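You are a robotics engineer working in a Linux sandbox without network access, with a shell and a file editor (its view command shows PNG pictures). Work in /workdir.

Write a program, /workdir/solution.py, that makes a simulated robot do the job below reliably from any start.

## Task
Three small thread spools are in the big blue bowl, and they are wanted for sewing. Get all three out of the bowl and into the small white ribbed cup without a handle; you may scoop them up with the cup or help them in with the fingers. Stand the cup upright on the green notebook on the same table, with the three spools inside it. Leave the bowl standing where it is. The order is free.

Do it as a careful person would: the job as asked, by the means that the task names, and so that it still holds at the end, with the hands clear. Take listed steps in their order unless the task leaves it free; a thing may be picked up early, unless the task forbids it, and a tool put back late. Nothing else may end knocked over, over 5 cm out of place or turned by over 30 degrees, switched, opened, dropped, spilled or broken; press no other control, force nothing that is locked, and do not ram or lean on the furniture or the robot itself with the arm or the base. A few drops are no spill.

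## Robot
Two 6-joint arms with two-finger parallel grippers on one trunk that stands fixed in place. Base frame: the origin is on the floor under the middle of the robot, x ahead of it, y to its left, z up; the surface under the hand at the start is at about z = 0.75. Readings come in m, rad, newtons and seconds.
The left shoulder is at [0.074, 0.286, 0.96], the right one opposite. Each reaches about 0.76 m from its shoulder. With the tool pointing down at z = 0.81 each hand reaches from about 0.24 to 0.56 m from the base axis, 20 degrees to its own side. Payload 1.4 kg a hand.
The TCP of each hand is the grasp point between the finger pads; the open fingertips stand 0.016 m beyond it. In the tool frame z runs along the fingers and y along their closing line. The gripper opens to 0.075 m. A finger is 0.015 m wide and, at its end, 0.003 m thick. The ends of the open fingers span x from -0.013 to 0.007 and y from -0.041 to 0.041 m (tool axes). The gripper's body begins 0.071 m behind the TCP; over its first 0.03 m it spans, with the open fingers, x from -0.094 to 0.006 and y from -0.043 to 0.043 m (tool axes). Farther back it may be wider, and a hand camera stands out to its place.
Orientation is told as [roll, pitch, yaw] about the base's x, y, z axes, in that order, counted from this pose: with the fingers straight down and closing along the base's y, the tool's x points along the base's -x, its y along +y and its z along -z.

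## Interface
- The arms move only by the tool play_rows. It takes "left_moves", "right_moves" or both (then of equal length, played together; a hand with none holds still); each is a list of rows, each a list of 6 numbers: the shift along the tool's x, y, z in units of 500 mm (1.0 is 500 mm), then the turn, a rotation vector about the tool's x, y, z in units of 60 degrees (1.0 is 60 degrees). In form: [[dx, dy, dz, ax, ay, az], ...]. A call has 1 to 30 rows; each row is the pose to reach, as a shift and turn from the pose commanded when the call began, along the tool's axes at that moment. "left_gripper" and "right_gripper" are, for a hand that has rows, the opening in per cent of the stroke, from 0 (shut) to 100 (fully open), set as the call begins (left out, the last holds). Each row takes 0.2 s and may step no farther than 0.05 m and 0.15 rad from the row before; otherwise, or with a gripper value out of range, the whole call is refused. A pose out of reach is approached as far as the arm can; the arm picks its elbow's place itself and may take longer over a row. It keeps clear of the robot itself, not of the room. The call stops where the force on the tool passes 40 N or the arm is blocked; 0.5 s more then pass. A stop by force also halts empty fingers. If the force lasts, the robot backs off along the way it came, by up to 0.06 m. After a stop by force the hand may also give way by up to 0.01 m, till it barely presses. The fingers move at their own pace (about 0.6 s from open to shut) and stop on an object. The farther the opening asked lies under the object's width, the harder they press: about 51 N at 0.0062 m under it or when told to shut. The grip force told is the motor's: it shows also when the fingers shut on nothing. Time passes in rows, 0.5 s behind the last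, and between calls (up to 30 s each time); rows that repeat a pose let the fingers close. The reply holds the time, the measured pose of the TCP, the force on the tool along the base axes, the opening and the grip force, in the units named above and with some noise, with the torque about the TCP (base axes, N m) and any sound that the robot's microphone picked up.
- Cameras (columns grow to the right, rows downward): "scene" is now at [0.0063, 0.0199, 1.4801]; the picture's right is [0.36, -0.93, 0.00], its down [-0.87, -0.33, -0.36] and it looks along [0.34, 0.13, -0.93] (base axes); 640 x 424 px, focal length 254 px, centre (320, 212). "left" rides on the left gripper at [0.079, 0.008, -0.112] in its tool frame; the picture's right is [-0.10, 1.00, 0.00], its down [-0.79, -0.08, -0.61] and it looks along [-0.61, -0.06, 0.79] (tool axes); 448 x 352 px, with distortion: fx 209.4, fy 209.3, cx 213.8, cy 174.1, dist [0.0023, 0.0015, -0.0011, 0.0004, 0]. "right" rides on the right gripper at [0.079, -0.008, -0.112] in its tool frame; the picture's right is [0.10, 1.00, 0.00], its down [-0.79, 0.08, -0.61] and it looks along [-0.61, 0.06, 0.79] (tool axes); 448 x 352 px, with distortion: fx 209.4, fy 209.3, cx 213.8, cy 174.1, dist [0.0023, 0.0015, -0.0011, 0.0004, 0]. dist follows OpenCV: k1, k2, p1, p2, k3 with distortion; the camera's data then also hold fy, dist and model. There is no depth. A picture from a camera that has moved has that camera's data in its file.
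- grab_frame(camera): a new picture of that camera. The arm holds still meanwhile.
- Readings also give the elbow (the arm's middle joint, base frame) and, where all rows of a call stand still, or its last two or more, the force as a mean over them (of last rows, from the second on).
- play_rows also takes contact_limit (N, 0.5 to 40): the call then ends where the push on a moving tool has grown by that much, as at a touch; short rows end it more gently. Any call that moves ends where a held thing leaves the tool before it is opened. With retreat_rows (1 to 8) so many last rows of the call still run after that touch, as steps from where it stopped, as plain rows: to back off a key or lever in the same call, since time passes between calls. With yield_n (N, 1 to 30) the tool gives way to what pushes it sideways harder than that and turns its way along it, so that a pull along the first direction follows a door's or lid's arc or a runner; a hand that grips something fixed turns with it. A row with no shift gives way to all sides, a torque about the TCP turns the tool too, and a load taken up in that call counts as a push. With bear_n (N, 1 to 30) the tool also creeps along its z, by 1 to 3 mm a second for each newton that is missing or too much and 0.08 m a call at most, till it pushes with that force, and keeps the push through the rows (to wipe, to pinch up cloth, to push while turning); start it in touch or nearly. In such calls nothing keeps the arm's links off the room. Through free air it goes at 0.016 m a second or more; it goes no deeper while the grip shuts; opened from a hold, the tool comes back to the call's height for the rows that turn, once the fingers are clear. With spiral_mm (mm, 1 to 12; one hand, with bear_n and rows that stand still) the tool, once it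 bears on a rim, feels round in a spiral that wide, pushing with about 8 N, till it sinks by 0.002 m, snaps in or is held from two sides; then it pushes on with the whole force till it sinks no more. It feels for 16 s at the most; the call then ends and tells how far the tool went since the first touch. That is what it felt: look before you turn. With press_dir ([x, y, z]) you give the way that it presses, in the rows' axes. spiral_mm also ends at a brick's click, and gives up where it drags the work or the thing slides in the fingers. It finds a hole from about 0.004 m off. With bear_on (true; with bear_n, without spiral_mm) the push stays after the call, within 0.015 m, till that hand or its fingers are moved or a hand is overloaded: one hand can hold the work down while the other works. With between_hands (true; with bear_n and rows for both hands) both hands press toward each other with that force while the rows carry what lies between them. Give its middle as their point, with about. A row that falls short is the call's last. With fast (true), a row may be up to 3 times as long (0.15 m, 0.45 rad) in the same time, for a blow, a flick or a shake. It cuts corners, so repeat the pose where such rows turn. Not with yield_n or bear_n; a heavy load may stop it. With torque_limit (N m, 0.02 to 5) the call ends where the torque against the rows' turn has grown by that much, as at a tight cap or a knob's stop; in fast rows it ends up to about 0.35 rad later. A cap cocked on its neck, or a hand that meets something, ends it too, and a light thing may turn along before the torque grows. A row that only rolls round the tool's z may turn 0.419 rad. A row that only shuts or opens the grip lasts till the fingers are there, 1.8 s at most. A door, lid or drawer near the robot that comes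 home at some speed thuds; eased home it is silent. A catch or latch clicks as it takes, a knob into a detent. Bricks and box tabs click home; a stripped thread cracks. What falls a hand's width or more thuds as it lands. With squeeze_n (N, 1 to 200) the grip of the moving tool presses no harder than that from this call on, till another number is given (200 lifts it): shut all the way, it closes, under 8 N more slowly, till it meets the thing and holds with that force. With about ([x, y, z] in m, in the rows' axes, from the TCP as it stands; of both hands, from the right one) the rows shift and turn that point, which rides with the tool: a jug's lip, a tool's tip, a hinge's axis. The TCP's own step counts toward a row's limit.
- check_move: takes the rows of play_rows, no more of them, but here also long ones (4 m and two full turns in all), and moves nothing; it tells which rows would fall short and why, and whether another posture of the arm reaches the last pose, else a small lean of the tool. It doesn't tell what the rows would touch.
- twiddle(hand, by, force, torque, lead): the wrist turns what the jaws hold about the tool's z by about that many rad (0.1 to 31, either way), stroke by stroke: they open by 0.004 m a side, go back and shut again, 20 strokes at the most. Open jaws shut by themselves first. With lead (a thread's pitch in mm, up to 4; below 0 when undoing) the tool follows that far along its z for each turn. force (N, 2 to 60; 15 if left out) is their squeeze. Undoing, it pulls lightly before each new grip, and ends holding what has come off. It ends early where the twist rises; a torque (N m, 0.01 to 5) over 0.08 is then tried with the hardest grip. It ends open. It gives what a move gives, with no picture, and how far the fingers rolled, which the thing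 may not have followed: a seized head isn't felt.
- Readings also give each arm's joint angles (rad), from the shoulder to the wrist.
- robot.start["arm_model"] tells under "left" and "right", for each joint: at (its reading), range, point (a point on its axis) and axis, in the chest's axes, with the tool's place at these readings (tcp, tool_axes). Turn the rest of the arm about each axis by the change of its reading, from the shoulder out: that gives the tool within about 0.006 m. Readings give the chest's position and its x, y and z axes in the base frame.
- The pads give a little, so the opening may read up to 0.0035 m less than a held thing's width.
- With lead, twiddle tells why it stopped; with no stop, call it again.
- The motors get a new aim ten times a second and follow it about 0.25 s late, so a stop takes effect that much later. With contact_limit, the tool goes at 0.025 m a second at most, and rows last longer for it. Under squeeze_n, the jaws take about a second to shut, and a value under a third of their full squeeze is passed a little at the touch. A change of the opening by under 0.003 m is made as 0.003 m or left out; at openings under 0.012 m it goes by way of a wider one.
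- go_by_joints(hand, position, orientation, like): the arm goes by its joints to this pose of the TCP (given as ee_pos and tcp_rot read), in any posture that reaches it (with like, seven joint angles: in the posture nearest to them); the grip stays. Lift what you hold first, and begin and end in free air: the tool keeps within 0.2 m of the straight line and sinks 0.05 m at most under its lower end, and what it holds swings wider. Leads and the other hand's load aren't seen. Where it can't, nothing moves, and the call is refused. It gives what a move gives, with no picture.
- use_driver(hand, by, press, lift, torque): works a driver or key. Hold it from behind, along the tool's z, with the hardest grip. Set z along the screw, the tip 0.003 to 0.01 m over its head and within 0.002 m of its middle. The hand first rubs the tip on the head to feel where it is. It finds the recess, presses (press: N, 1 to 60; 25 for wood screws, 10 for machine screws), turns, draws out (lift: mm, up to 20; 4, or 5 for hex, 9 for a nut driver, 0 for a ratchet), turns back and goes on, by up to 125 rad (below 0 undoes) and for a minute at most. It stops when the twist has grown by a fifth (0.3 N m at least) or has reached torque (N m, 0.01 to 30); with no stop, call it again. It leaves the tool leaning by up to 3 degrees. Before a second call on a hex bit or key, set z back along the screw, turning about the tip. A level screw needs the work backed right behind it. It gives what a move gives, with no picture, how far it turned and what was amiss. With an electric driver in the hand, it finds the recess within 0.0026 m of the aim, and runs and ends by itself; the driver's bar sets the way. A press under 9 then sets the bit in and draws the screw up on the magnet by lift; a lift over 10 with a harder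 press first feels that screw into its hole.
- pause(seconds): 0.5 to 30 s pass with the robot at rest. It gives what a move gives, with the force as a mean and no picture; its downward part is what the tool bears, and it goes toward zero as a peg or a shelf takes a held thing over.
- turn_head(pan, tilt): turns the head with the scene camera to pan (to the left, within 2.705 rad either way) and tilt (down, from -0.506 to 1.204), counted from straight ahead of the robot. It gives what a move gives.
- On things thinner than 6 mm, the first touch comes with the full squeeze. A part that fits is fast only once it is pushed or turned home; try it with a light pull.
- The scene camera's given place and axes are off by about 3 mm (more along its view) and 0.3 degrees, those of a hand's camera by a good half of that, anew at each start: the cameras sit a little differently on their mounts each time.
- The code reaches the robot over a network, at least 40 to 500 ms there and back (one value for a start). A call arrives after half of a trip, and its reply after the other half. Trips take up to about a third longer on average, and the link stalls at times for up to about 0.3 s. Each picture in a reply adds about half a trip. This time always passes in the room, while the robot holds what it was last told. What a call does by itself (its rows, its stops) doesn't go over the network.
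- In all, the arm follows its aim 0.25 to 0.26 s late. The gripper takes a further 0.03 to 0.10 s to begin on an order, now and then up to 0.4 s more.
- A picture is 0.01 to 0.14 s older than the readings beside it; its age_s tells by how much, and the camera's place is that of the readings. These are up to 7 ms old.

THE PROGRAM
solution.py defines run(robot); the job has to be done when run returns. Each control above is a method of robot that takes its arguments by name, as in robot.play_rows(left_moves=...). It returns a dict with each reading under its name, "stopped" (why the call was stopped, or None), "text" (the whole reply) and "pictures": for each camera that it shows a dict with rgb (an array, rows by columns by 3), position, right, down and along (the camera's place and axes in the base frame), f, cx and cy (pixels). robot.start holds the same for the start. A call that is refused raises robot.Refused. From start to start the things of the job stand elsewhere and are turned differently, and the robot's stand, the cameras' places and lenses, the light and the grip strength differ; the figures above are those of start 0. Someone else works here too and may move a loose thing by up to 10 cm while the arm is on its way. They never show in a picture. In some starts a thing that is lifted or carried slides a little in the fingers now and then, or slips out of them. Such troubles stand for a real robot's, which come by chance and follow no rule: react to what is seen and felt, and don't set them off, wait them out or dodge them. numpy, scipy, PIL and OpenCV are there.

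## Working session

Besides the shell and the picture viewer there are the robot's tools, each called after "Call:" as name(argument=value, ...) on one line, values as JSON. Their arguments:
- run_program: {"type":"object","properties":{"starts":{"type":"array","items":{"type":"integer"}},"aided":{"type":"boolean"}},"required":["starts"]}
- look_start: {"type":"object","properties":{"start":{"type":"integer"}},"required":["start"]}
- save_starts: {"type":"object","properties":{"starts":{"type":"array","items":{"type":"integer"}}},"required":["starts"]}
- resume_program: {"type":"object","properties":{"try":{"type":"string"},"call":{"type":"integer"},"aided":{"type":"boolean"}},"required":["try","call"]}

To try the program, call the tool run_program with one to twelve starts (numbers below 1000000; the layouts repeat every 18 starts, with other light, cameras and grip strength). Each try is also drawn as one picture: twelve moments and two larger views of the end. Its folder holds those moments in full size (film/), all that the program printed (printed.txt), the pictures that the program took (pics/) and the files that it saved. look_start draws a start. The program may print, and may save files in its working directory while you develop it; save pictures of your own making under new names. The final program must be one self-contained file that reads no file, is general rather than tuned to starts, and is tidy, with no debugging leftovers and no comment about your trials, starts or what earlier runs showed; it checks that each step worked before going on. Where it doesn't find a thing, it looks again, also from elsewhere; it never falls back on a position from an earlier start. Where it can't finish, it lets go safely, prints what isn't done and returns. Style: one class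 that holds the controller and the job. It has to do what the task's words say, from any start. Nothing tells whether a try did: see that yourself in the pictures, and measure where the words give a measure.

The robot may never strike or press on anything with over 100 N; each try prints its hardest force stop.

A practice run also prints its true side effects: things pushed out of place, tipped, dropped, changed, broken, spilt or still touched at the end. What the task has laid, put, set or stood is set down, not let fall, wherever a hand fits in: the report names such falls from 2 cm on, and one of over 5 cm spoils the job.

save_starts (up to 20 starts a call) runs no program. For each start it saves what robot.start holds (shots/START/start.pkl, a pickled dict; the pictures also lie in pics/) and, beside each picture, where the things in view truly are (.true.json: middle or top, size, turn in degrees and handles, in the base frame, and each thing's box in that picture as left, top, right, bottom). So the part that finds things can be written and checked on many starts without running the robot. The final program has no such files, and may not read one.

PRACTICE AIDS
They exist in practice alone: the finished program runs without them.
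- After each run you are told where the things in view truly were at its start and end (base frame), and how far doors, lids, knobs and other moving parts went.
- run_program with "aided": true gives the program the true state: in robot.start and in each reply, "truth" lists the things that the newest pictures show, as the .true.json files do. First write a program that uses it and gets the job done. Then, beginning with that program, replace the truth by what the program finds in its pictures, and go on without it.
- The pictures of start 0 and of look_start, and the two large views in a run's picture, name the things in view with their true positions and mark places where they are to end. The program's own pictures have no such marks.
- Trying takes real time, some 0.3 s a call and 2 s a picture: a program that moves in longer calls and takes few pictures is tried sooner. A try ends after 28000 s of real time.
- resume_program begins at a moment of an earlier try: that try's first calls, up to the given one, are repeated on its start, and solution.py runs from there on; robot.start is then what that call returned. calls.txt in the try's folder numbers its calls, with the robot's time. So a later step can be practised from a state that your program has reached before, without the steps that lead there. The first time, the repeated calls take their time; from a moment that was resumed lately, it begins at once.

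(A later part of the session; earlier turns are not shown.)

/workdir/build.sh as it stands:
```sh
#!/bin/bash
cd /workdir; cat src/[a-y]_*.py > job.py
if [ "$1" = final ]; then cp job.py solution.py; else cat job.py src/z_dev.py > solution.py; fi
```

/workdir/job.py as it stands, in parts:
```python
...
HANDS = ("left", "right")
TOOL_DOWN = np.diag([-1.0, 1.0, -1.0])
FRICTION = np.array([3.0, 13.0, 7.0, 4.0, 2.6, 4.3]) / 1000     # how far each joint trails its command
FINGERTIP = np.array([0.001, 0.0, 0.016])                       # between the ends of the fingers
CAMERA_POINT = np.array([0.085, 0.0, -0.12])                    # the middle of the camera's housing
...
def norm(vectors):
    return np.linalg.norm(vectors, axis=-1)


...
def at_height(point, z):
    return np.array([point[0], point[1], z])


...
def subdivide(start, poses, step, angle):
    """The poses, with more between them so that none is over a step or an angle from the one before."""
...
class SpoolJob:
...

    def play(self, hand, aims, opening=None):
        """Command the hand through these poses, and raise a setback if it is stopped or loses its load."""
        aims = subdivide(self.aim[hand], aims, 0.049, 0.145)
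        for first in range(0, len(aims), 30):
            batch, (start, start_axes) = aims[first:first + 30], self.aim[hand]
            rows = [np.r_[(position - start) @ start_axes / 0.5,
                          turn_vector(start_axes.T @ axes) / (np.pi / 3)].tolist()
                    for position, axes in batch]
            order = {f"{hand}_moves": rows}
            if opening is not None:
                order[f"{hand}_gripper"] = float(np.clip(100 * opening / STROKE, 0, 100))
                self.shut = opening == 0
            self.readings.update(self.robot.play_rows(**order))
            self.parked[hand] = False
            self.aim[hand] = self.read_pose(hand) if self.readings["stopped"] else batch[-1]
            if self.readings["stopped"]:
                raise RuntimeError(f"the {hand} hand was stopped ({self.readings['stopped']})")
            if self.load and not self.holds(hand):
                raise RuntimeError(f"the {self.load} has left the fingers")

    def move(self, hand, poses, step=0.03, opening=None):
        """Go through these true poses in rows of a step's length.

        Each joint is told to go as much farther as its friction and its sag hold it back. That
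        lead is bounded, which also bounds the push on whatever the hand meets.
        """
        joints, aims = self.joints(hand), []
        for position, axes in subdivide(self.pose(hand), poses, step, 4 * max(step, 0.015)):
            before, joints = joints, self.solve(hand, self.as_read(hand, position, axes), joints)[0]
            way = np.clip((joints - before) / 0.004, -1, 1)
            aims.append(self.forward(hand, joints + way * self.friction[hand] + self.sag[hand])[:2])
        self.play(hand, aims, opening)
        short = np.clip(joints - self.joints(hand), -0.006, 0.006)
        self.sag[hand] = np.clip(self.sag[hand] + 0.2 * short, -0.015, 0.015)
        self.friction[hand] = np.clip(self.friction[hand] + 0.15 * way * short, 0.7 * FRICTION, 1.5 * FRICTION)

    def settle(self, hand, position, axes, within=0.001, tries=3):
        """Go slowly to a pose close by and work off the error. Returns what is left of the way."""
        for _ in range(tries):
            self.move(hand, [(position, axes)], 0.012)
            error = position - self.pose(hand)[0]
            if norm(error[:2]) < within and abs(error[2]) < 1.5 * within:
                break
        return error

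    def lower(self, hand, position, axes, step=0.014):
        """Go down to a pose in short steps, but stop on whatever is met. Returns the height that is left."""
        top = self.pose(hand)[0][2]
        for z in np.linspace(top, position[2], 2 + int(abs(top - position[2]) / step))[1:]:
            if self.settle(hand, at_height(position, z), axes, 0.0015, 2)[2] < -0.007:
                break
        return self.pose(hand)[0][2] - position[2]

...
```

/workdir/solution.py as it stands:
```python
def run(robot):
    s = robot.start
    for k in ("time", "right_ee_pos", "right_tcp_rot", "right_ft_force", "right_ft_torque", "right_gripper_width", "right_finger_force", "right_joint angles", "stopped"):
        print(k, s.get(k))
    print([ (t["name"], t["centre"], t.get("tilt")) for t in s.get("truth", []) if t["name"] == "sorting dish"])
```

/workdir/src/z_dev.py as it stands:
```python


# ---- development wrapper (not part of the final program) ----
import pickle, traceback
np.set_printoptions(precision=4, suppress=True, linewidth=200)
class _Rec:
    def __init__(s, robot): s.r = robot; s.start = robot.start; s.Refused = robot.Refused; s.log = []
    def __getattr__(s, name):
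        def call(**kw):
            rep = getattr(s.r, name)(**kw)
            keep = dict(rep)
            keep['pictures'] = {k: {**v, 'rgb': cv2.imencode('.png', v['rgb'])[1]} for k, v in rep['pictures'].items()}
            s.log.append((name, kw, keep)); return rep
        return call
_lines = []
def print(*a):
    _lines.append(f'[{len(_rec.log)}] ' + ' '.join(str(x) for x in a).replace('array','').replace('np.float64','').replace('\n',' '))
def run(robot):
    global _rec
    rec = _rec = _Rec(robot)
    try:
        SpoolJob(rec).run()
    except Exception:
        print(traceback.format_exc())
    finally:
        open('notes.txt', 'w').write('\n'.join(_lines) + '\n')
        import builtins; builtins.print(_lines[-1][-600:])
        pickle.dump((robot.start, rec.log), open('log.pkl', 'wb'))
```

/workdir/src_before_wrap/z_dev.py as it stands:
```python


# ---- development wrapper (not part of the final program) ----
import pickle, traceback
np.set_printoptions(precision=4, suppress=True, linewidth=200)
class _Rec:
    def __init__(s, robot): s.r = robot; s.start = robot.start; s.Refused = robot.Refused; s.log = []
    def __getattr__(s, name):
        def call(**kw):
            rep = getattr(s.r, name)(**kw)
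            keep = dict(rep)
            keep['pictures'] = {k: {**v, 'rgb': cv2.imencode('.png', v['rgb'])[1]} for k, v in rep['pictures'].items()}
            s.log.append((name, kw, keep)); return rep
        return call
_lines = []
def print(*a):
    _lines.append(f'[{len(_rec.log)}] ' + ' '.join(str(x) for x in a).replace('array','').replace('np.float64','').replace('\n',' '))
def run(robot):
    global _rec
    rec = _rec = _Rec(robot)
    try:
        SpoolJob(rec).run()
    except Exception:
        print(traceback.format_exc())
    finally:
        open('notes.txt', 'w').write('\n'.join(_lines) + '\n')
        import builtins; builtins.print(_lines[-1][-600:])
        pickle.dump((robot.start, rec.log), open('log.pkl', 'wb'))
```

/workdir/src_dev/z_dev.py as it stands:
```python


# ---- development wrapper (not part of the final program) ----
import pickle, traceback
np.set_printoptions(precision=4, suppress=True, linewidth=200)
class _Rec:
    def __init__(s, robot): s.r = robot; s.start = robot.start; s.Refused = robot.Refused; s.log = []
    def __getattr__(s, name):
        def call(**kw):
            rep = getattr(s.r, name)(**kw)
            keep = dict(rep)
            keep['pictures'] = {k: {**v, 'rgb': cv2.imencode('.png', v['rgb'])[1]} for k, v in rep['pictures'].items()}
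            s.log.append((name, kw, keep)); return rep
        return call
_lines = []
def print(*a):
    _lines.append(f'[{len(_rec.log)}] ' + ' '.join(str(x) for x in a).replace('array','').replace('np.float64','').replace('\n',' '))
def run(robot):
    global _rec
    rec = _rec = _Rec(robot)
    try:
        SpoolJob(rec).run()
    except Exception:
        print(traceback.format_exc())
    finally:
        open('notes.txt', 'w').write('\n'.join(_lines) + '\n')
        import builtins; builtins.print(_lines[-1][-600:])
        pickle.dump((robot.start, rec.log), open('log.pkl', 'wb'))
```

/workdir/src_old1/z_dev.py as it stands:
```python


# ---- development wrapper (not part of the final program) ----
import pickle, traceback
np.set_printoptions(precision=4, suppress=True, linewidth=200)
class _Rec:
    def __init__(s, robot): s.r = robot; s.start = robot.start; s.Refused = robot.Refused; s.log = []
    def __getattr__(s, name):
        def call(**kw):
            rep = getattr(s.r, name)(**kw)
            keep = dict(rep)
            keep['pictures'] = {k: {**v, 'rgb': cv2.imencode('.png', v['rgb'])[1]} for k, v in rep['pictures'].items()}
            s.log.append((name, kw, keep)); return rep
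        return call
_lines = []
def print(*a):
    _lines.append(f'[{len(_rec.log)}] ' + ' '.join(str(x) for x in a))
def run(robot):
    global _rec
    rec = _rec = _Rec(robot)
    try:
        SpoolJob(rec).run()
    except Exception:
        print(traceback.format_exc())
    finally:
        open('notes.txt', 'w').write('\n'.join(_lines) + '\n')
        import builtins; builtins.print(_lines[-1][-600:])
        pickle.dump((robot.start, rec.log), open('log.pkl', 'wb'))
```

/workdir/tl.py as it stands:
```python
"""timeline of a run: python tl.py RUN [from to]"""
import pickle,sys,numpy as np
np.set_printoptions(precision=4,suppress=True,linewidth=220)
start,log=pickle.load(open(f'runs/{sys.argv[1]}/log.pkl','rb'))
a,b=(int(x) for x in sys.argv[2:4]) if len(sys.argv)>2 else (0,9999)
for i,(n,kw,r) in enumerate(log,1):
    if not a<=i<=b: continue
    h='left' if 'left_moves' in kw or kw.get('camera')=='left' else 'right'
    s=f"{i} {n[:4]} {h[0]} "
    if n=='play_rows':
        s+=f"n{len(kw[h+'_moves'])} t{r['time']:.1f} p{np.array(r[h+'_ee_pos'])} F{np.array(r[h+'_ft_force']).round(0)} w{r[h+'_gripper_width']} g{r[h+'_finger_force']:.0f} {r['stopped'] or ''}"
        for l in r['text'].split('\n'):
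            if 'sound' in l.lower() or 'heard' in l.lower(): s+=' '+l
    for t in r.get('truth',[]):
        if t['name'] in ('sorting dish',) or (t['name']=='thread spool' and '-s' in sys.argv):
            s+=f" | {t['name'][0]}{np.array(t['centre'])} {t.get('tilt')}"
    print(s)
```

```bash
cd /workdir && python3 - <<'EOF'
def sub(path, pairs):
    s = open(path).read()
    for a, b in pairs:
        assert s.count(a) == 1, (path, a, s.count(a))
        s = s.replace(a, b)
    open(path, "w").write(s)
sub("src/a_head.py", [
('''TOOL_DOWN = np.diag([-1.0, 1.0, -1.0])
''','''TOOL_DOWN = np.diag([-1.0, 1.0, -1.0])
LONGEST_ROW = 0.049
'''),
])
sub("src/b_motion.py", [
('''    def play(self, hand, aims, opening=None):
        """Command the hand through these poses, and raise a setback if it is stopped or loses its load."""
        aims = subdivide(self.aim[hand], aims, 0.049, 0.145)
''','''    def play(self, hand, aims, opening, pace):
        """Command the hand through poses, a pace to a row at most. Raises if it is stopped or loses its load."""
        aims = subdivide(self.aim[hand], aims, pace, 0.145)
'''),
('''    def move(self, hand, poses, step=0.03, opening=None):
''','''    def move(self, hand, poses, step=0.03, opening=None, pace=LONGEST_ROW):
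'''),
('''        self.play(hand, aims, opening)
''','''        self.play(hand, aims, opening, pace)
'''),
('''    def settle(self, hand, position, axes, within=0.001, tries=3):
''','''    def settle(self, hand, position, axes, within=0.001, tries=3, pace=LONGEST_ROW):
'''),
('''            self.move(hand, [(position, axes)], 0.012)
''','''            self.move(hand, [(position, axes)], 0.012, pace=pace)
'''),
('''        """Go down to a pose in short steps, but stop on whatever is met. Returns the height that is left."""
''','''        """Go gently down to a pose in steps, but stop on whatever is met. Returns the height that is left."""
'''),
('''            if self.settle(hand, at_height(position, z), axes, 0.0015, 2)[2] < -0.007:
''','''            if self.settle(hand, at_height(position, z), axes, 0.0015, 2, step / 2)[2] < -0.007:
'''),
])
EOF
./build.sh && awk 'length>120' job.py | wc -l; grep -n "self.play(" job.py
```

```text
0
401:        self.play(hand, aims, opening, pace)
```

Call:
run_program(starts=[112,114,115,116], aided=true)

```text
start 112: the program ran to its end; ended at 293 s after 221 calls; force stops 0; side effects: none; picture: runs/022_start112/film.png
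truly, at the start (base frame, m): thread spool middle [0.47, -0.13, 0.775], turned 90.0 degrees; sorting dish middle [0.503, -0.321, 0.773], turned 127.0 degrees; thread spool middle [0.47, -0.07, 0.775], turned 90.0 degrees; thread spool middle [0.42, -0.1, 0.775], turned 90.0 degrees; notebook middle [0.367, 0.238, 0.756], turned 126.0 degrees; felt pen cap middle [0.631, -0.365, 0.888], turned -141.0 degrees; washing bowl middle [0.45, -0.1, 0.781], turned 90.0 degrees; felt pen cap middle [0.631, -0.384, 0.894], turned -91.0 degrees; gel pen cap middle [0.642, -0.347, 0.882], turned 172.0 degrees; felt pen cap middle [0.642, -0.401, 0.886], turned -41.0 degrees; ballpoint pen cap middle [0.656, -0.337, 0.876], turned 127.0 degrees; felt pen middle [0.64, -0.366, 0.827], turned -141.0 degrees; felt pen middle [0.64, -0.381, 0.83], turned -91.0 degrees; permanent marker cap middle [0.67, -0.374, 0.877], turned 90.0 degrees; whiteboard marker cap middle [0.67, -0.391, 0.871], turned 28.0 degrees; felt pen middle [0.649, -0.395, 0.826], turned -41.0 degrees
truly, at the end (base frame, m): thread spool middle [0.344, 0.234, 0.792], turned 145.0 degrees; sorting dish middle [0.364, 0.238, 0.786], turned -145.0 degrees; thread spool middle [0.382, 0.229, 0.792], turned -168.0 degrees; thread spool middle [0.367, 0.258, 0.792], turned 149.0 degrees; notebook middle [0.367, 0.238, 0.756], turned 126.0 degrees; rubber stamp middle [0.56, 0.385, 0.789], turned 105.0 degrees; ink pad lid middle [0.578, 0.578, 0.752], turned to 180.0 degrees (shut 0.0, open 180.0); plywood tag middle [0.59, 0.475, 0.751], turned 170.0 degrees
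truly, parts that move: ink pad lid turns from 0 (shut) to 180 (open) degrees: 180 at the start, 180 to 180 on the way, 180 at the end; roller drum turns from 0 (shut) to 360 (open) degrees: 0.6 at the start, 0.6 to 0.6 on the way, 0.6 at the end
[221] Done: the cup stands on the notebook with all three spools in it.

start 114: the program ran to its end; ended at 335 s after 220 calls; force stops 0; side effects: none; picture: runs/022_start114/film.png
truly, at the start (base frame, m): thread spool middle [0.57, -0.08, 0.775], turned 90.0 degrees; sorting dish middle [0.535, -0.278, 0.773], turned 21.0 degrees; thread spool middle [0.57, -0.02, 0.775], turned 90.0 degrees; thread spool middle [0.52, -0.05, 0.775], turned 90.0 degrees; notebook middle [0.509, 0.269, 0.756], turned 19.0 degrees; washing bowl middle [0.55, -0.05, 0.781], turned 90.0 degrees; felt pen cap middle [0.731, -0.315, 0.888], turned -141.0 degrees; felt pen cap middle [0.731, -0.334, 0.894], turned -91.0 degrees; gel pen cap middle [0.742, -0.297, 0.882], turned 172.0 degrees
truly, at the end (base frame, m): thread spool middle [0.524, 0.264, 0.792], turned -122.0 degrees; sorting dish middle [0.507, 0.272, 0.786], turned 90.0 degrees; thread spool middle [0.488, 0.271, 0.792], turned 84.0 degrees; thread spool middle [0.507, 0.293, 0.792], turned 136.0 degrees; notebook middle [0.509, 0.269, 0.756], turned 19.0 degrees
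truly, parts that move: roller drum turns from 0 (shut) to 360 (open) degrees: 0.6 at the start, 0.6 to 0.6 on the way, 0.6 at the end; binder clip jaw turns from 0 (shut) to 35 (open) degrees: -0 at the start, -0 to -0 on the way, -0 at the end
[220] Done: the cup stands on the notebook with all three spools in it.

start 115: the program ran to its end; ended at 284 s after 220 calls; force stops 0; side effects: none; picture: runs/022_start115/film.png
truly, at the start (base frame, m): thread spool middle [0.52, -0.13, 0.775], turned 90.0 degrees; sorting dish middle [0.417, -0.335, 0.773], turned 80.0 degrees; thread spool middle [0.52, -0.07, 0.775], turned 90.0 degrees; thread spool middle [0.47, -0.1, 0.775], turned 90.0 degrees; notebook middle [0.416, 0.143, 0.756], turned 166.0 degrees; washing bowl middle [0.5, -0.1, 0.781], turned 90.0 degrees; roller drum middle [0.625, 0.1, 0.766], turned to 0.6 degrees (shut 0.0, open 360.0); rubber roller middle [0.634, 0.034, 0.762], turned 98.0 degrees
truly, at the end (base frame, m): thread spool middle [0.391, 0.142, 0.792], turned 127.0 degrees; sorting dish middle [0.412, 0.142, 0.786], turned 146.0 degrees; thread spool middle [0.426, 0.127, 0.792], turned -168.0 degrees; thread spool middle [0.42, 0.16, 0.792], turned 128.0 degrees; notebook middle [0.416, 0.143, 0.756], turned 166.0 degrees
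truly, parts that move: roller drum turns from 0 (shut) to 360 (open) degrees: 0.6 at the start, 0.6 to 0.6 on the way, 0.6 at the end
[220] Done: the cup stands on the notebook with all three spools in it.

start 116: the program ran to its end; ended at 299 s after 220 calls; force stops 0; side effects: none; picture: runs/022_start116/film.png
truly, at the start (base frame, m): thread spool middle [0.47, -0.03, 0.775], turned 90.0 degrees; sorting dish middle [0.491, -0.152, 0.773], turned -64.0 degrees; thread spool middle [0.47, 0.03, 0.775], turned 90.0 degrees; thread spool middle [0.42, 0.0, 0.775], turned 90.0 degrees; notebook middle [0.402, 0.214, 0.756], turned -167.0 degrees; washing bowl middle [0.45, 0.0, 0.781], turned 90.0 degrees; roller drum middle [0.575, 0.2, 0.766], turned to 0.6 degrees (shut 0.0, open 360.0); rubber roller middle [0.584, 0.134, 0.762], turned 98.0 degrees; felt pen cap middle [0.632, -0.265, 0.888], turned -141.0 degrees; gel pen cap middle [0.642, -0.247, 0.882], turned 172.0 degrees; felt pen cap middle [0.631, -0.283, 0.894], turned -91.0 degrees; ballpoint pen cap middle [0.656, -0.237, 0.876], turned 128.0 degrees; felt pen cap middle [0.642, -0.3, 0.886], turned -41.0 degrees; felt pen middle [0.641, -0.266, 0.827], turned -141.0 degrees; felt pen middle [0.64, -0.281, 0.83], turned -91.0 degrees; permanent marker cap middle [0.67, -0.273, 0.877], turned 90.0 degrees
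truly, at the end (base frame, m): thread spool middle [0.377, 0.209, 0.792], turned 122.0 degrees; sorting dish middle [0.398, 0.211, 0.786], turned -1.0 degrees; thread spool middle [0.414, 0.202, 0.792], turned -164.0 degrees; thread spool middle [0.402, 0.23, 0.792], turned 132.0 degrees; notebook middle [0.402, 0.214, 0.756], turned -167.0 degrees; rubber stamp middle [0.56, 0.485, 0.789], turned 105.0 degrees; plywood tag middle [0.59, 0.575, 0.751], turned 170.0 degrees
truly, parts that move: roller drum turns from 0 (shut) to 360 (open) degrees: 0.6 at the start, 0.6 to 0.6 on the way, 0.6 at the end
[220] Done: the cup stands on the notebook with all three spools in it.
```

```bash
cd /workdir && cat > rel.py <<'EOF'
import pickle,sys,numpy as np
np.set_printoptions(precision=4,suppress=True,linewidth=220)
for run in sys.argv[1:]:
    start,log=pickle.load(open(f'runs/{run}/log.pkl','rb'))
    out=[]
    fmax=0
    for i,(n,kw,r) in enumerate(log):
        if n!='play_rows': continue
        h='left' if 'left_moves' in kw else 'right'
        fmax=max(fmax,np.linalg.norm(r[h+'_ft_force']))
        g=kw.get(h+'_gripper')
        if g and i and log[i-1][2][h+'_finger_force']>20:
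            p=log[i-1][2]
            tcp=np.array(p[h+'_ee_pos'])
            kind='sorting dish' if p[h+'_gripper_width']<0.013 else 'thread spool'
            def near(rep):
                c=[t for t in rep.get('truth',[]) if t['name']==kind]
                if not c: return None
                t=min(c,key=lambda t:np.linalg.norm(np.array(t['centre'])-tcp)); return t['centre'][2],t.get('tilt')
            out.append(f"{kind[:1]} Fz{p[h+'_ft_force'][2]:.0f} {near(p)}->{near(log[i+1][2])}")
    print(run,f'Fmax {fmax:.0f}',' | '.join(out))
EOF
python3 rel.py 022_start112 022_start114 022_start115 022_start116 017_start112; python3 tl.py 022_start112 38 54
```

```text
38 grab r  | s[ 0.326 -0.031  0.795] 2
39 play r n1 t51.0 p[ 0.2945 -0.0036  0.8029] F[ 1.  1. -2.] w0.0058 g54  | s[ 0.327 -0.028  0.795] 2
40 play r n5 t52.6 p[ 0.2904 -0.0066  0.7944] F[-2. -2.  1.] w0.0058 g55  | s[ 0.323 -0.031  0.787] 2
41 play r n6 t54.4 p[ 0.2937 -0.0026  0.7984] F[-2. -2. -4.] w0.0058 g55  | s[ 0.326 -0.027  0.791] 2
42 play r n8 t56.6 p[ 0.2911 -0.0052  0.7915] F[-0. -0.  1.] w0.0058 g55  | s[ 0.324 -0.03   0.784] 2
43 play r n6 t58.5 p[ 0.2929 -0.0043  0.7922] F[ 1. -0. -3.] w0.0058 g55  | s[ 0.325 -0.029  0.784] 2
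44 play r n7 t60.5 p[ 0.2933 -0.0028  0.7887] F[ 0. -1.  0.] w0.0058 g55  | s[ 0.326 -0.027  0.781] 2
45 play r n3 t61.7 p[ 0.2926 -0.0044  0.7824] F[-1.  0.  1.] w0.0058 g55  | s[ 0.325 -0.029  0.775] 2
46 play r n2 t62.7 p[ 0.2925 -0.004   0.7816] F[ 0. -1.  4.] w0.0058 g55  | s[ 0.325 -0.028  0.774] 2
47 play r n1 t63.6 p[ 0.2922 -0.0036  0.7817] F[1. 1. 3.] w0.0058 g55  | s[ 0.325 -0.028  0.774] 2
48 play r n3 t64.8 p[ 0.2926 -0.004   0.7812] F[-1. -1.  8.] w0.0058 g55  | s[ 0.325 -0.028  0.774] 2
49 play r n1 t65.6 p[ 0.2927 -0.0042  0.7812] F[-3. -4.  8.] w0.0058 g55  | s[ 0.325 -0.028  0.774] 2
50 play r n3 t66.8 p[ 0.2936 -0.0035  0.782 ] F[-1. -2. -0.] w0.018 g0  | s[ 0.325 -0.029  0.773] 0
51 play r n4 t68.2 p[0.2976 0.0005 0.8405] F[-0. -1. -2.] w0.018 g0  | s[ 0.325 -0.029  0.773] 0
52 play r n25 t74.0 p[ 0.2147 -0.5178  0.987 ] F[-4.  5. -4.] w0.018 g0  | s[ 0.325 -0.029  0.773] 0
53 grab r  | s[ 0.325 -0.029  0.773] 0
54 play r n27 t81.7 p[ 0.3389 -0.0021  0.8658] F[-0.  0.  0.] w0.0751 g0  | s[ 0.325 -0.029  0.773] 0Traceback (most recent call last):
  File "/workdir/rel.py", line 12, in <module>
    if g and i and log[i-1][2][h+'_finger_force']>20:
                   ~~~~~~~~~~~^^^^^^^^^^^^^^^^^^^
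KeyError: 'right_finger_force'
```

```bash
cd /workdir && sed -i "s/log\[i-1\]\[2\]\[h+'_finger_force'\]>20/log[i-1][2].get(h+'_finger_force',0)>20/" rel.py && python3 rel.py 022_start112 022_start114 022_start115 022_start116 017_start112
```

```text
022_start112 Fmax 15 s Fz8 (0.774, 2)->(0.773, 0) | t Fz9 (0.78, 1)->(0.779, 0) | t Fz10 (0.78, 1)->(0.779, 0) | t Fz11 (0.78, 0)->(0.779, 0) | s Fz15 (0.786, 0)->(0.786, 0)
022_start114 Fmax 12 s Fz6 (0.773, 1)->(0.773, 0) | t Fz8 (0.78, 1)->(0.779, 0) | t Fz7 (0.78, 0)->(0.779, 0) | t Fz8 (0.78, 1)->(0.779, 0) | s Fz7 (0.786, 0)->(0.786, 0)
022_start115 Fmax 11 s Fz8 (0.773, 1)->(0.773, 0) | t Fz8 (0.78, 1)->(0.779, 0) | t Fz8 (0.78, 1)->(0.779, 0) | t Fz9 (0.78, 0)->(0.779, 0) | s Fz7 (0.786, 0)->(0.786, 0)
022_start116 Fmax 12 s Fz8 (0.773, 1)->(0.773, 0) | t Fz10 (0.78, 1)->(0.779, 0) | t Fz9 (0.78, 1)->(0.779, 0) | t Fz9 (0.78, 1)->(0.779, 0) | s Fz7 (0.787, 1)->(0.786, 0)
017_start112 Fmax 17 s Fz11 (0.774, 1)->(0.773, 0) | t Fz10 (0.78, 0)->(0.779, 0) | t Fz11 (0.78, 1)->(0.779, 0) | t Fz12 (0.78, 0)->(0.779, 0) | s Fz17 (0.786, 0)->(0.786, 0)
```

```bash
cd /workdir && ./build.sh final && cp solution.py final_v2.py && tail -4 solution.py && grep -c "pickle\|truth" solution.py
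```

```text
def run(robot):
    SpoolJob(robot).run()
0
```

Call:
run_program(starts=[117,118,119,120,121,122,123,124,125])

```text
start 117: the program ran to its end; ended at 270 s after 215 calls; force stops 0; side effects: none; picture: runs/023_start117/film.png
truly, at the start (base frame, m): thread spool middle [0.52, -0.03, 0.775], turned 90.0 degrees; sorting dish middle [0.489, -0.235, 0.773], turned 119.0 degrees; thread spool middle [0.52, 0.03, 0.775], turned 90.0 degrees; thread spool middle [0.47, 0.0, 0.775], turned 90.0 degrees; notebook middle [0.409, 0.237, 0.756], turned -175.0 degrees; washing bowl middle [0.5, 0.0, 0.781], turned 90.0 degrees; roller drum middle [0.625, 0.2, 0.766], turned to 0.6 degrees (shut 0.0, open 360.0); rubber roller middle [0.634, 0.134, 0.762], turned 98.0 degrees; felt pen cap middle [0.682, -0.265, 0.888], turned -141.0 degrees; felt pen cap middle [0.681, -0.283, 0.894], turned -91.0 degrees; gel pen cap middle [0.692, -0.247, 0.882], turned 172.0 degrees; felt pen cap middle [0.692, -0.3, 0.886], turned -41.0 degrees; ballpoint pen cap middle [0.706, -0.237, 0.876], turned 128.0 degrees
truly, at the end (base frame, m): thread spool middle [0.379, 0.232, 0.792], turned 108.0 degrees; sorting dish middle [0.398, 0.234, 0.786], turned -169.0 degrees; thread spool middle [0.413, 0.224, 0.792], turned -161.0 degrees; thread spool middle [0.402, 0.254, 0.792], turned 135.0 degrees; notebook middle [0.409, 0.237, 0.756], turned -175.0 degrees; rubber stamp middle [0.61, 0.485, 0.789], turned 105.0 degrees
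truly, parts that move: roller drum turns from 0 (shut) to 360 (open) degrees: 0.6 at the start, 0.6 to 0.6 on the way, 0.6 at the end
Done: the cup stands on the notebook with all three spools in it.

start 118: the program ran to its end; ended at 320 s after 227 calls; force stops 0; side effects: none; picture: runs/023_start118/film.png
truly, at the start (base frame, m): thread spool middle [0.52, -0.13, 0.775], turned 90.0 degrees; sorting dish middle [0.385, -0.295, 0.773], turned 1.0 degrees; thread spool middle [0.52, -0.07, 0.775], turned 90.0 degrees; thread spool middle [0.47, -0.1, 0.775], turned 90.0 degrees; notebook middle [0.449, 0.211, 0.756], turned 70.0 degrees; washing bowl middle [0.5, -0.1, 0.781], turned 90.0 degrees; felt pen cap middle [0.681, -0.365, 0.888], turned -141.0 degrees; gel pen cap middle [0.692, -0.347, 0.882], turned 172.0 degrees; felt pen cap middle [0.681, -0.384, 0.894], turned -91.0 degrees; ballpoint pen cap middle [0.706, -0.337, 0.876], turned 127.0 degrees; felt pen cap middle [0.692, -0.401, 0.886], turned -41.0 degrees; roller drum middle [0.625, 0.1, 0.766], turned to 0.6 degrees (shut 0.0, open 360.0); rubber roller middle [0.634, 0.034, 0.762], turned 98.0 degrees; felt pen middle [0.69, -0.366, 0.827], turned -141.0 degrees; felt pen middle [0.69, -0.381, 0.83], turned -91.0 degrees; permanent marker cap middle [0.72, -0.374, 0.877], turned 90.0 degrees
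truly, at the end (base frame, m): thread spool middle [0.428, 0.21, 0.792], turned 139.0 degrees; sorting dish middle [0.448, 0.213, 0.786], turned 76.0 degrees; thread spool middle [0.465, 0.208, 0.792], turned -147.0 degrees; thread spool middle [0.452, 0.235, 0.792], turned 140.0 degrees; notebook middle [0.449, 0.211, 0.756], turned 70.0 degrees
truly, parts that move: roller drum turns from 0 (shut) to 360 (open) degrees: 0.6 at the start, 0.6 to 0.6 on the way, 0.6 at the end
Done: the cup stands on the notebook with all three spools in it.

start 119: the program ran to its end; ended at 285 s after 227 calls; force stops 0; side effects: none; picture: runs/023_start119/film.png
truly, at the start (base frame, m): thread spool middle [0.52, -0.08, 0.775], turned 90.0 degrees; sorting dish middle [0.513, -0.313, 0.773], turned -123.0 degrees; thread spool middle [0.52, -0.02, 0.775], turned 90.0 degrees; thread spool middle [0.47, -0.05, 0.775], turned 90.0 degrees; notebook middle [0.417, 0.237, 0.756], turned 125.0 degrees; washing bowl middle [0.5, -0.05, 0.781], turned 90.0 degrees; felt pen cap middle [0.682, -0.315, 0.888], turned -141.0 degrees; roller drum middle [0.625, 0.15, 0.766], turned to 0.6 degrees (shut 0.0, open 360.0); gel pen cap middle [0.692, -0.297, 0.882], turned 172.0 degrees; felt pen cap middle [0.681, -0.333, 0.894], turned -91.0 degrees; rubber roller middle [0.634, 0.084, 0.762], turned 98.0 degrees
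truly, at the end (base frame, m): thread spool middle [0.389, 0.232, 0.792], turned 139.0 degrees; sorting dish middle [0.412, 0.238, 0.786], turned -40.0 degrees; thread spool middle [0.431, 0.23, 0.792], turned -146.0 degrees; thread spool middle [0.416, 0.258, 0.792], turned 137.0 degrees; notebook middle [0.417, 0.237, 0.756], turned 125.0 degrees
truly, parts that move: roller drum turns from 0 (shut) to 360 (open) degrees: 0.6 at the start, 0.6 to 0.6 on the way, 0.6 at the end
Done: the cup stands on the notebook with all three spools in it.

start 120: the program ran to its end; ended at 327 s after 230 calls; force stops 0; side effects: none; picture: runs/023_start120/film.png
truly, at the start (base frame, m): thread spool middle [0.57, -0.13, 0.775], turned 90.0 degrees; sorting dish middle [0.537, -0.369, 0.773], turned 93.0 degrees; thread spool middle [0.57, -0.07, 0.775], turned 90.0 degrees; thread spool middle [0.52, -0.1, 0.775], turned 90.0 degrees; notebook middle [0.484, 0.15, 0.756], turned -127.0 degrees; washing bowl middle [0.55, -0.1, 0.781], turned 90.0 degrees; felt pen cap middle [0.731, -0.365, 0.888], turned -141.0 degrees; felt pen cap middle [0.731, -0.384, 0.894], turned -91.0 degrees; gel pen cap middle [0.742, -0.347, 0.882], turned 172.0 degrees
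truly, at the end (base frame, m): thread spool middle [0.456, 0.149, 0.792], turned 111.0 degrees; sorting dish middle [0.48, 0.149, 0.786], turned 159.0 degrees; thread spool middle [0.493, 0.135, 0.792], turned -160.0 degrees; thread spool middle [0.487, 0.168, 0.792], turned 136.0 degrees; notebook middle [0.484, 0.15, 0.756], turned -127.0 degrees
truly, parts that move: roller drum turns from 0 (shut) to 360 (open) degrees: 0.6 at the start, 0.6 to 0.6 on the way, 0.6 at the end
Done: the cup stands on the notebook with all three spools in it.

start 121: the program ran to its end; ended at 302 s after 215 calls; force stops 0; side effects: none; picture: runs/023_start121/film.png
truly, at the start (base frame, m): thread spool middle [0.57, -0.08, 0.775], turned 90.0 degrees; sorting dish middle [0.577, -0.238, 0.773], turned 36.0 degrees; thread spool middle [0.57, -0.02, 0.775], turned 90.0 degrees; thread spool middle [0.52, -0.05, 0.775], turned 90.0 degrees; notebook middle [0.45, 0.167, 0.756], turned 6.0 degrees; washing bowl middle [0.55, -0.05, 0.781], turned 90.0 degrees; felt pen cap middle [0.731, -0.315, 0.888], turned -141.0 degrees; felt pen cap middle [0.731, -0.334, 0.894], turned -91.0 degrees; gel pen cap middle [0.742, -0.297, 0.882], turned 172.0 degrees
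truly, at the end (base frame, m): thread spool middle [0.465, 0.156, 0.792], turned -133.0 degrees; sorting dish middle [0.449, 0.166, 0.786], turned 95.0 degrees; thread spool middle [0.433, 0.167, 0.792], turned 62.0 degrees; thread spool middle [0.457, 0.188, 0.792], turned 143.0 degrees; notebook middle [0.45, 0.167, 0.756], turned 6.0 degrees
truly, parts that move: roller drum turns from 0 (shut) to 360 (open) degrees: 0.6 at the start, 0.6 to 0.6 on the way, 0.6 at the end
Done: the cup stands on the notebook with all three spools in it.

start 122: the program ran to its end; ended at 399 s after 227 calls; force stops 0; side effects: none; picture: runs/023_start122/film.png
truly, at the start (base frame, m): thread spool middle [0.47, -0.13, 0.775], turned 90.0 degrees; sorting dish middle [0.393, -0.379, 0.773], turned -32.0 degrees; thread spool middle [0.47, -0.07, 0.775], turned 90.0 degrees; thread spool middle [0.42, -0.1, 0.775], turned 90.0 degrees; notebook middle [0.367, 0.242, 0.756], turned 150.0 degrees; washing bowl middle [0.45, -0.1, 0.781], turned 90.0 degrees; felt pen cap middle [0.631, -0.365, 0.888], turned -141.0 degrees; felt pen cap middle [0.631, -0.384, 0.894], turned -91.0 degrees; gel pen cap middle [0.642, -0.347, 0.882], turned 172.0 degrees; felt pen cap middle [0.642, -0.401, 0.886], turned -41.0 degrees; rubber roller middle [0.584, 0.034, 0.762], turned 98.0 degrees; roller drum middle [0.575, 0.1, 0.766], turned to 0.6 degrees (shut 0.0, open 360.0); felt pen middle [0.64, -0.381, 0.83], turned -91.0 degrees; permanent marker cap middle [0.67, -0.374, 0.877], turned 90.0 degrees; whiteboard marker cap middle [0.67, -0.391, 0.871], turned 28.0 degrees; pencil middle [0.674, -0.339, 0.84], turned 80.0 degrees
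truly, at the end (base frame, m): thread spool middle [0.349, 0.251, 0.792], turned 144.0 degrees; sorting dish middle [0.37, 0.255, 0.786], turned 67.0 degrees; thread spool middle [0.389, 0.246, 0.792], turned -154.0 degrees; thread spool middle [0.373, 0.272, 0.792], turned 146.0 degrees; notebook middle [0.367, 0.242, 0.756], turned 150.0 degrees; rubber stamp middle [0.56, 0.385, 0.789], turned 105.0 degrees; ink pad lid middle [0.578, 0.578, 0.752], turned to 180.0 degrees (shut 0.0, open 180.0)
truly, parts that move: roller drum turns from 0 (shut) to 360 (open) degrees: 0.6 at the start, 0.6 to 0.6 on the way, 0.6 at the end; ink pad lid turns from 0 (shut) to 180 (open) degrees: 180 at the start, 180 to 180 on the way, 180 at the end
Done: the cup stands on the notebook with all three spools in it.

start 123: the program ran to its end; ended at 308 s after 231 calls; force stops 0; side effects: none; picture: runs/023_start123/film.png
truly, at the start (base frame, m): thread spool middle [0.52, -0.08, 0.775], turned 90.0 degrees; sorting dish middle [0.517, -0.239, 0.773], turned 61.0 degrees; thread spool middle [0.52, -0.02, 0.775], turned 90.0 degrees; thread spool middle [0.47, -0.05, 0.775], turned 90.0 degrees; notebook middle [0.443, 0.304, 0.756], turned 159.0 degrees; washing bowl middle [0.5, -0.05, 0.781], turned 90.0 degrees; roller drum middle [0.625, 0.15, 0.766], turned to 0.6 degrees (shut 0.0, open 360.0); rubber roller middle [0.634, 0.084, 0.762], turned 98.0 degrees; felt pen cap middle [0.681, -0.315, 0.888], turned -141.0 degrees; felt pen cap middle [0.681, -0.334, 0.894], turned -91.0 degrees; gel pen cap middle [0.692, -0.297, 0.882], turned 172.0 degrees
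truly, at the end (base frame, m): thread spool middle [0.417, 0.295, 0.792], turned 145.0 degrees; sorting dish middle [0.437, 0.302, 0.786], turned 144.0 degrees; thread spool middle [0.453, 0.299, 0.792], turned -134.0 degrees; thread spool middle [0.434, 0.326, 0.792], turned 152.0 degrees; notebook middle [0.443, 0.304, 0.756], turned 159.0 degrees
truly, parts that move: roller drum turns from 0 (shut) to 360 (open) degrees: 0.6 at the start, 0.6 to 0.6 on the way, 0.6 at the end; ink pad lid turns from 0 (shut) to 180 (open) degrees: 180 at the start, 180 to 180 on the way, 180 at the end
Done: the cup stands on the notebook with all three spools in it.

start 124: the program ran to its end; ended at 343 s after 228 calls; force stops 0; side effects: none; picture: runs/023_start124/film.png
truly, at the start (base frame, m): thread spool middle [0.47, -0.08, 0.775], turned 90.0 degrees; sorting dish middle [0.465, -0.285, 0.773], turned 0.0 degrees; thread spool middle [0.47, -0.02, 0.775], turned 90.0 degrees; thread spool middle [0.42, -0.05, 0.775], turned 90.0 degrees; notebook middle [0.385, 0.297, 0.756], turned 140.0 degrees; washing bowl middle [0.45, -0.05, 0.781], turned 90.0 degrees; felt pen cap middle [0.631, -0.315, 0.888], turned -141.0 degrees; felt pen cap middle [0.631, -0.334, 0.894], turned -91.0 degrees; gel pen cap middle [0.642, -0.297, 0.882], turned 172.0 degrees; felt pen cap middle [0.642, -0.351, 0.886], turned -41.0 degrees; ballpoint pen cap middle [0.656, -0.287, 0.876], turned 127.0 degrees; felt pen middle [0.64, -0.316, 0.827], turned -141.0 degrees; felt pen middle [0.64, -0.331, 0.83], turned -91.0 degrees; permanent marker cap middle [0.67, -0.324, 0.877], turned 90.0 degrees; whiteboard marker cap middle [0.67, -0.341, 0.871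], turned 28.0 degrees; felt pen middle [0.649, -0.345, 0.826], turned -41.0 degrees
truly, at the end (base frame, m): thread spool middle [0.356, 0.308, 0.792], turned 134.0 degrees; sorting dish middle [0.378, 0.301, 0.786], turned 99.0 degrees; thread spool middle [0.401, 0.307, 0.792], turned -141.0 degrees; thread spool middle [0.378, 0.324, 0.792], turned 151.0 degrees; notebook middle [0.385, 0.297, 0.756], turned 140.0 degrees; rubber stamp middle [0.56, 0.435, 0.789], turned 105.0 degrees; plywood tag middle [0.59, 0.525, 0.751], turned 170.0 degrees; ink pad lid middle [0.578, 0.628, 0.752], turned to 180.0 degrees (shut 0.0, open 180.0)
truly, parts that move: ink pad lid turns from 0 (shut) to 180 (open) degrees: 180 at the start, 180 to 180 on the way, 180 at the end; roller drum turns from 0 (shut) to 360 (open) degrees: 0.6 at the start, 0.6 to 0.6 on the way, 0.6 at the end
Done: the cup stands on the notebook with all three spools in it.

start 125: the program ran to its end; ended at 282 s after 226 calls; force stops 0; side effects: none; picture: runs/023_start125/film.png
truly, at the start (base frame, m): thread spool middle [0.57, -0.08, 0.775], turned 90.0 degrees; sorting dish middle [0.557, -0.27, 0.773], turned -80.0 degrees; thread spool middle [0.57, -0.02, 0.775], turned 90.0 degrees; thread spool middle [0.52, -0.05, 0.775], turned 90.0 degrees; notebook middle [0.455, 0.167, 0.756], turned 24.0 degrees; washing bowl middle [0.55, -0.05, 0.781], turned 90.0 degrees; roller drum middle [0.675, 0.15, 0.766], turned to 0.6 degrees (shut 0.0, open 360.0); felt pen cap middle [0.731, -0.315, 0.888], turned -141.0 degrees; felt pen cap middle [0.731, -0.334, 0.894], turned -91.0 degrees; gel pen cap middle [0.742, -0.297, 0.882], turned 172.0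 degrees; rubber roller middle [0.684, 0.084, 0.762], turned 98.0 degrees; felt pen cap middle [0.742, -0.351, 0.886], turned -41.0 degrees
truly, at the end (base frame, m): thread spool middle [0.435, 0.161, 0.792], turned 104.0 degrees; sorting dish middle [0.455, 0.159, 0.786], turned -23.0 degrees; thread spool middle [0.473, 0.146, 0.792], turned -156.0 degrees; thread spool middle [0.463, 0.177, 0.792], turned 128.0 degrees; notebook middle [0.455, 0.167, 0.756], turned 24.0 degrees
truly, parts that move: roller drum turns from 0 (shut) to 360 (open) degrees: 0.6 at the start, 0.6 to 0.6 on the way, 0.6 at the end
Done: the cup stands on the notebook with all three spools in it.
```

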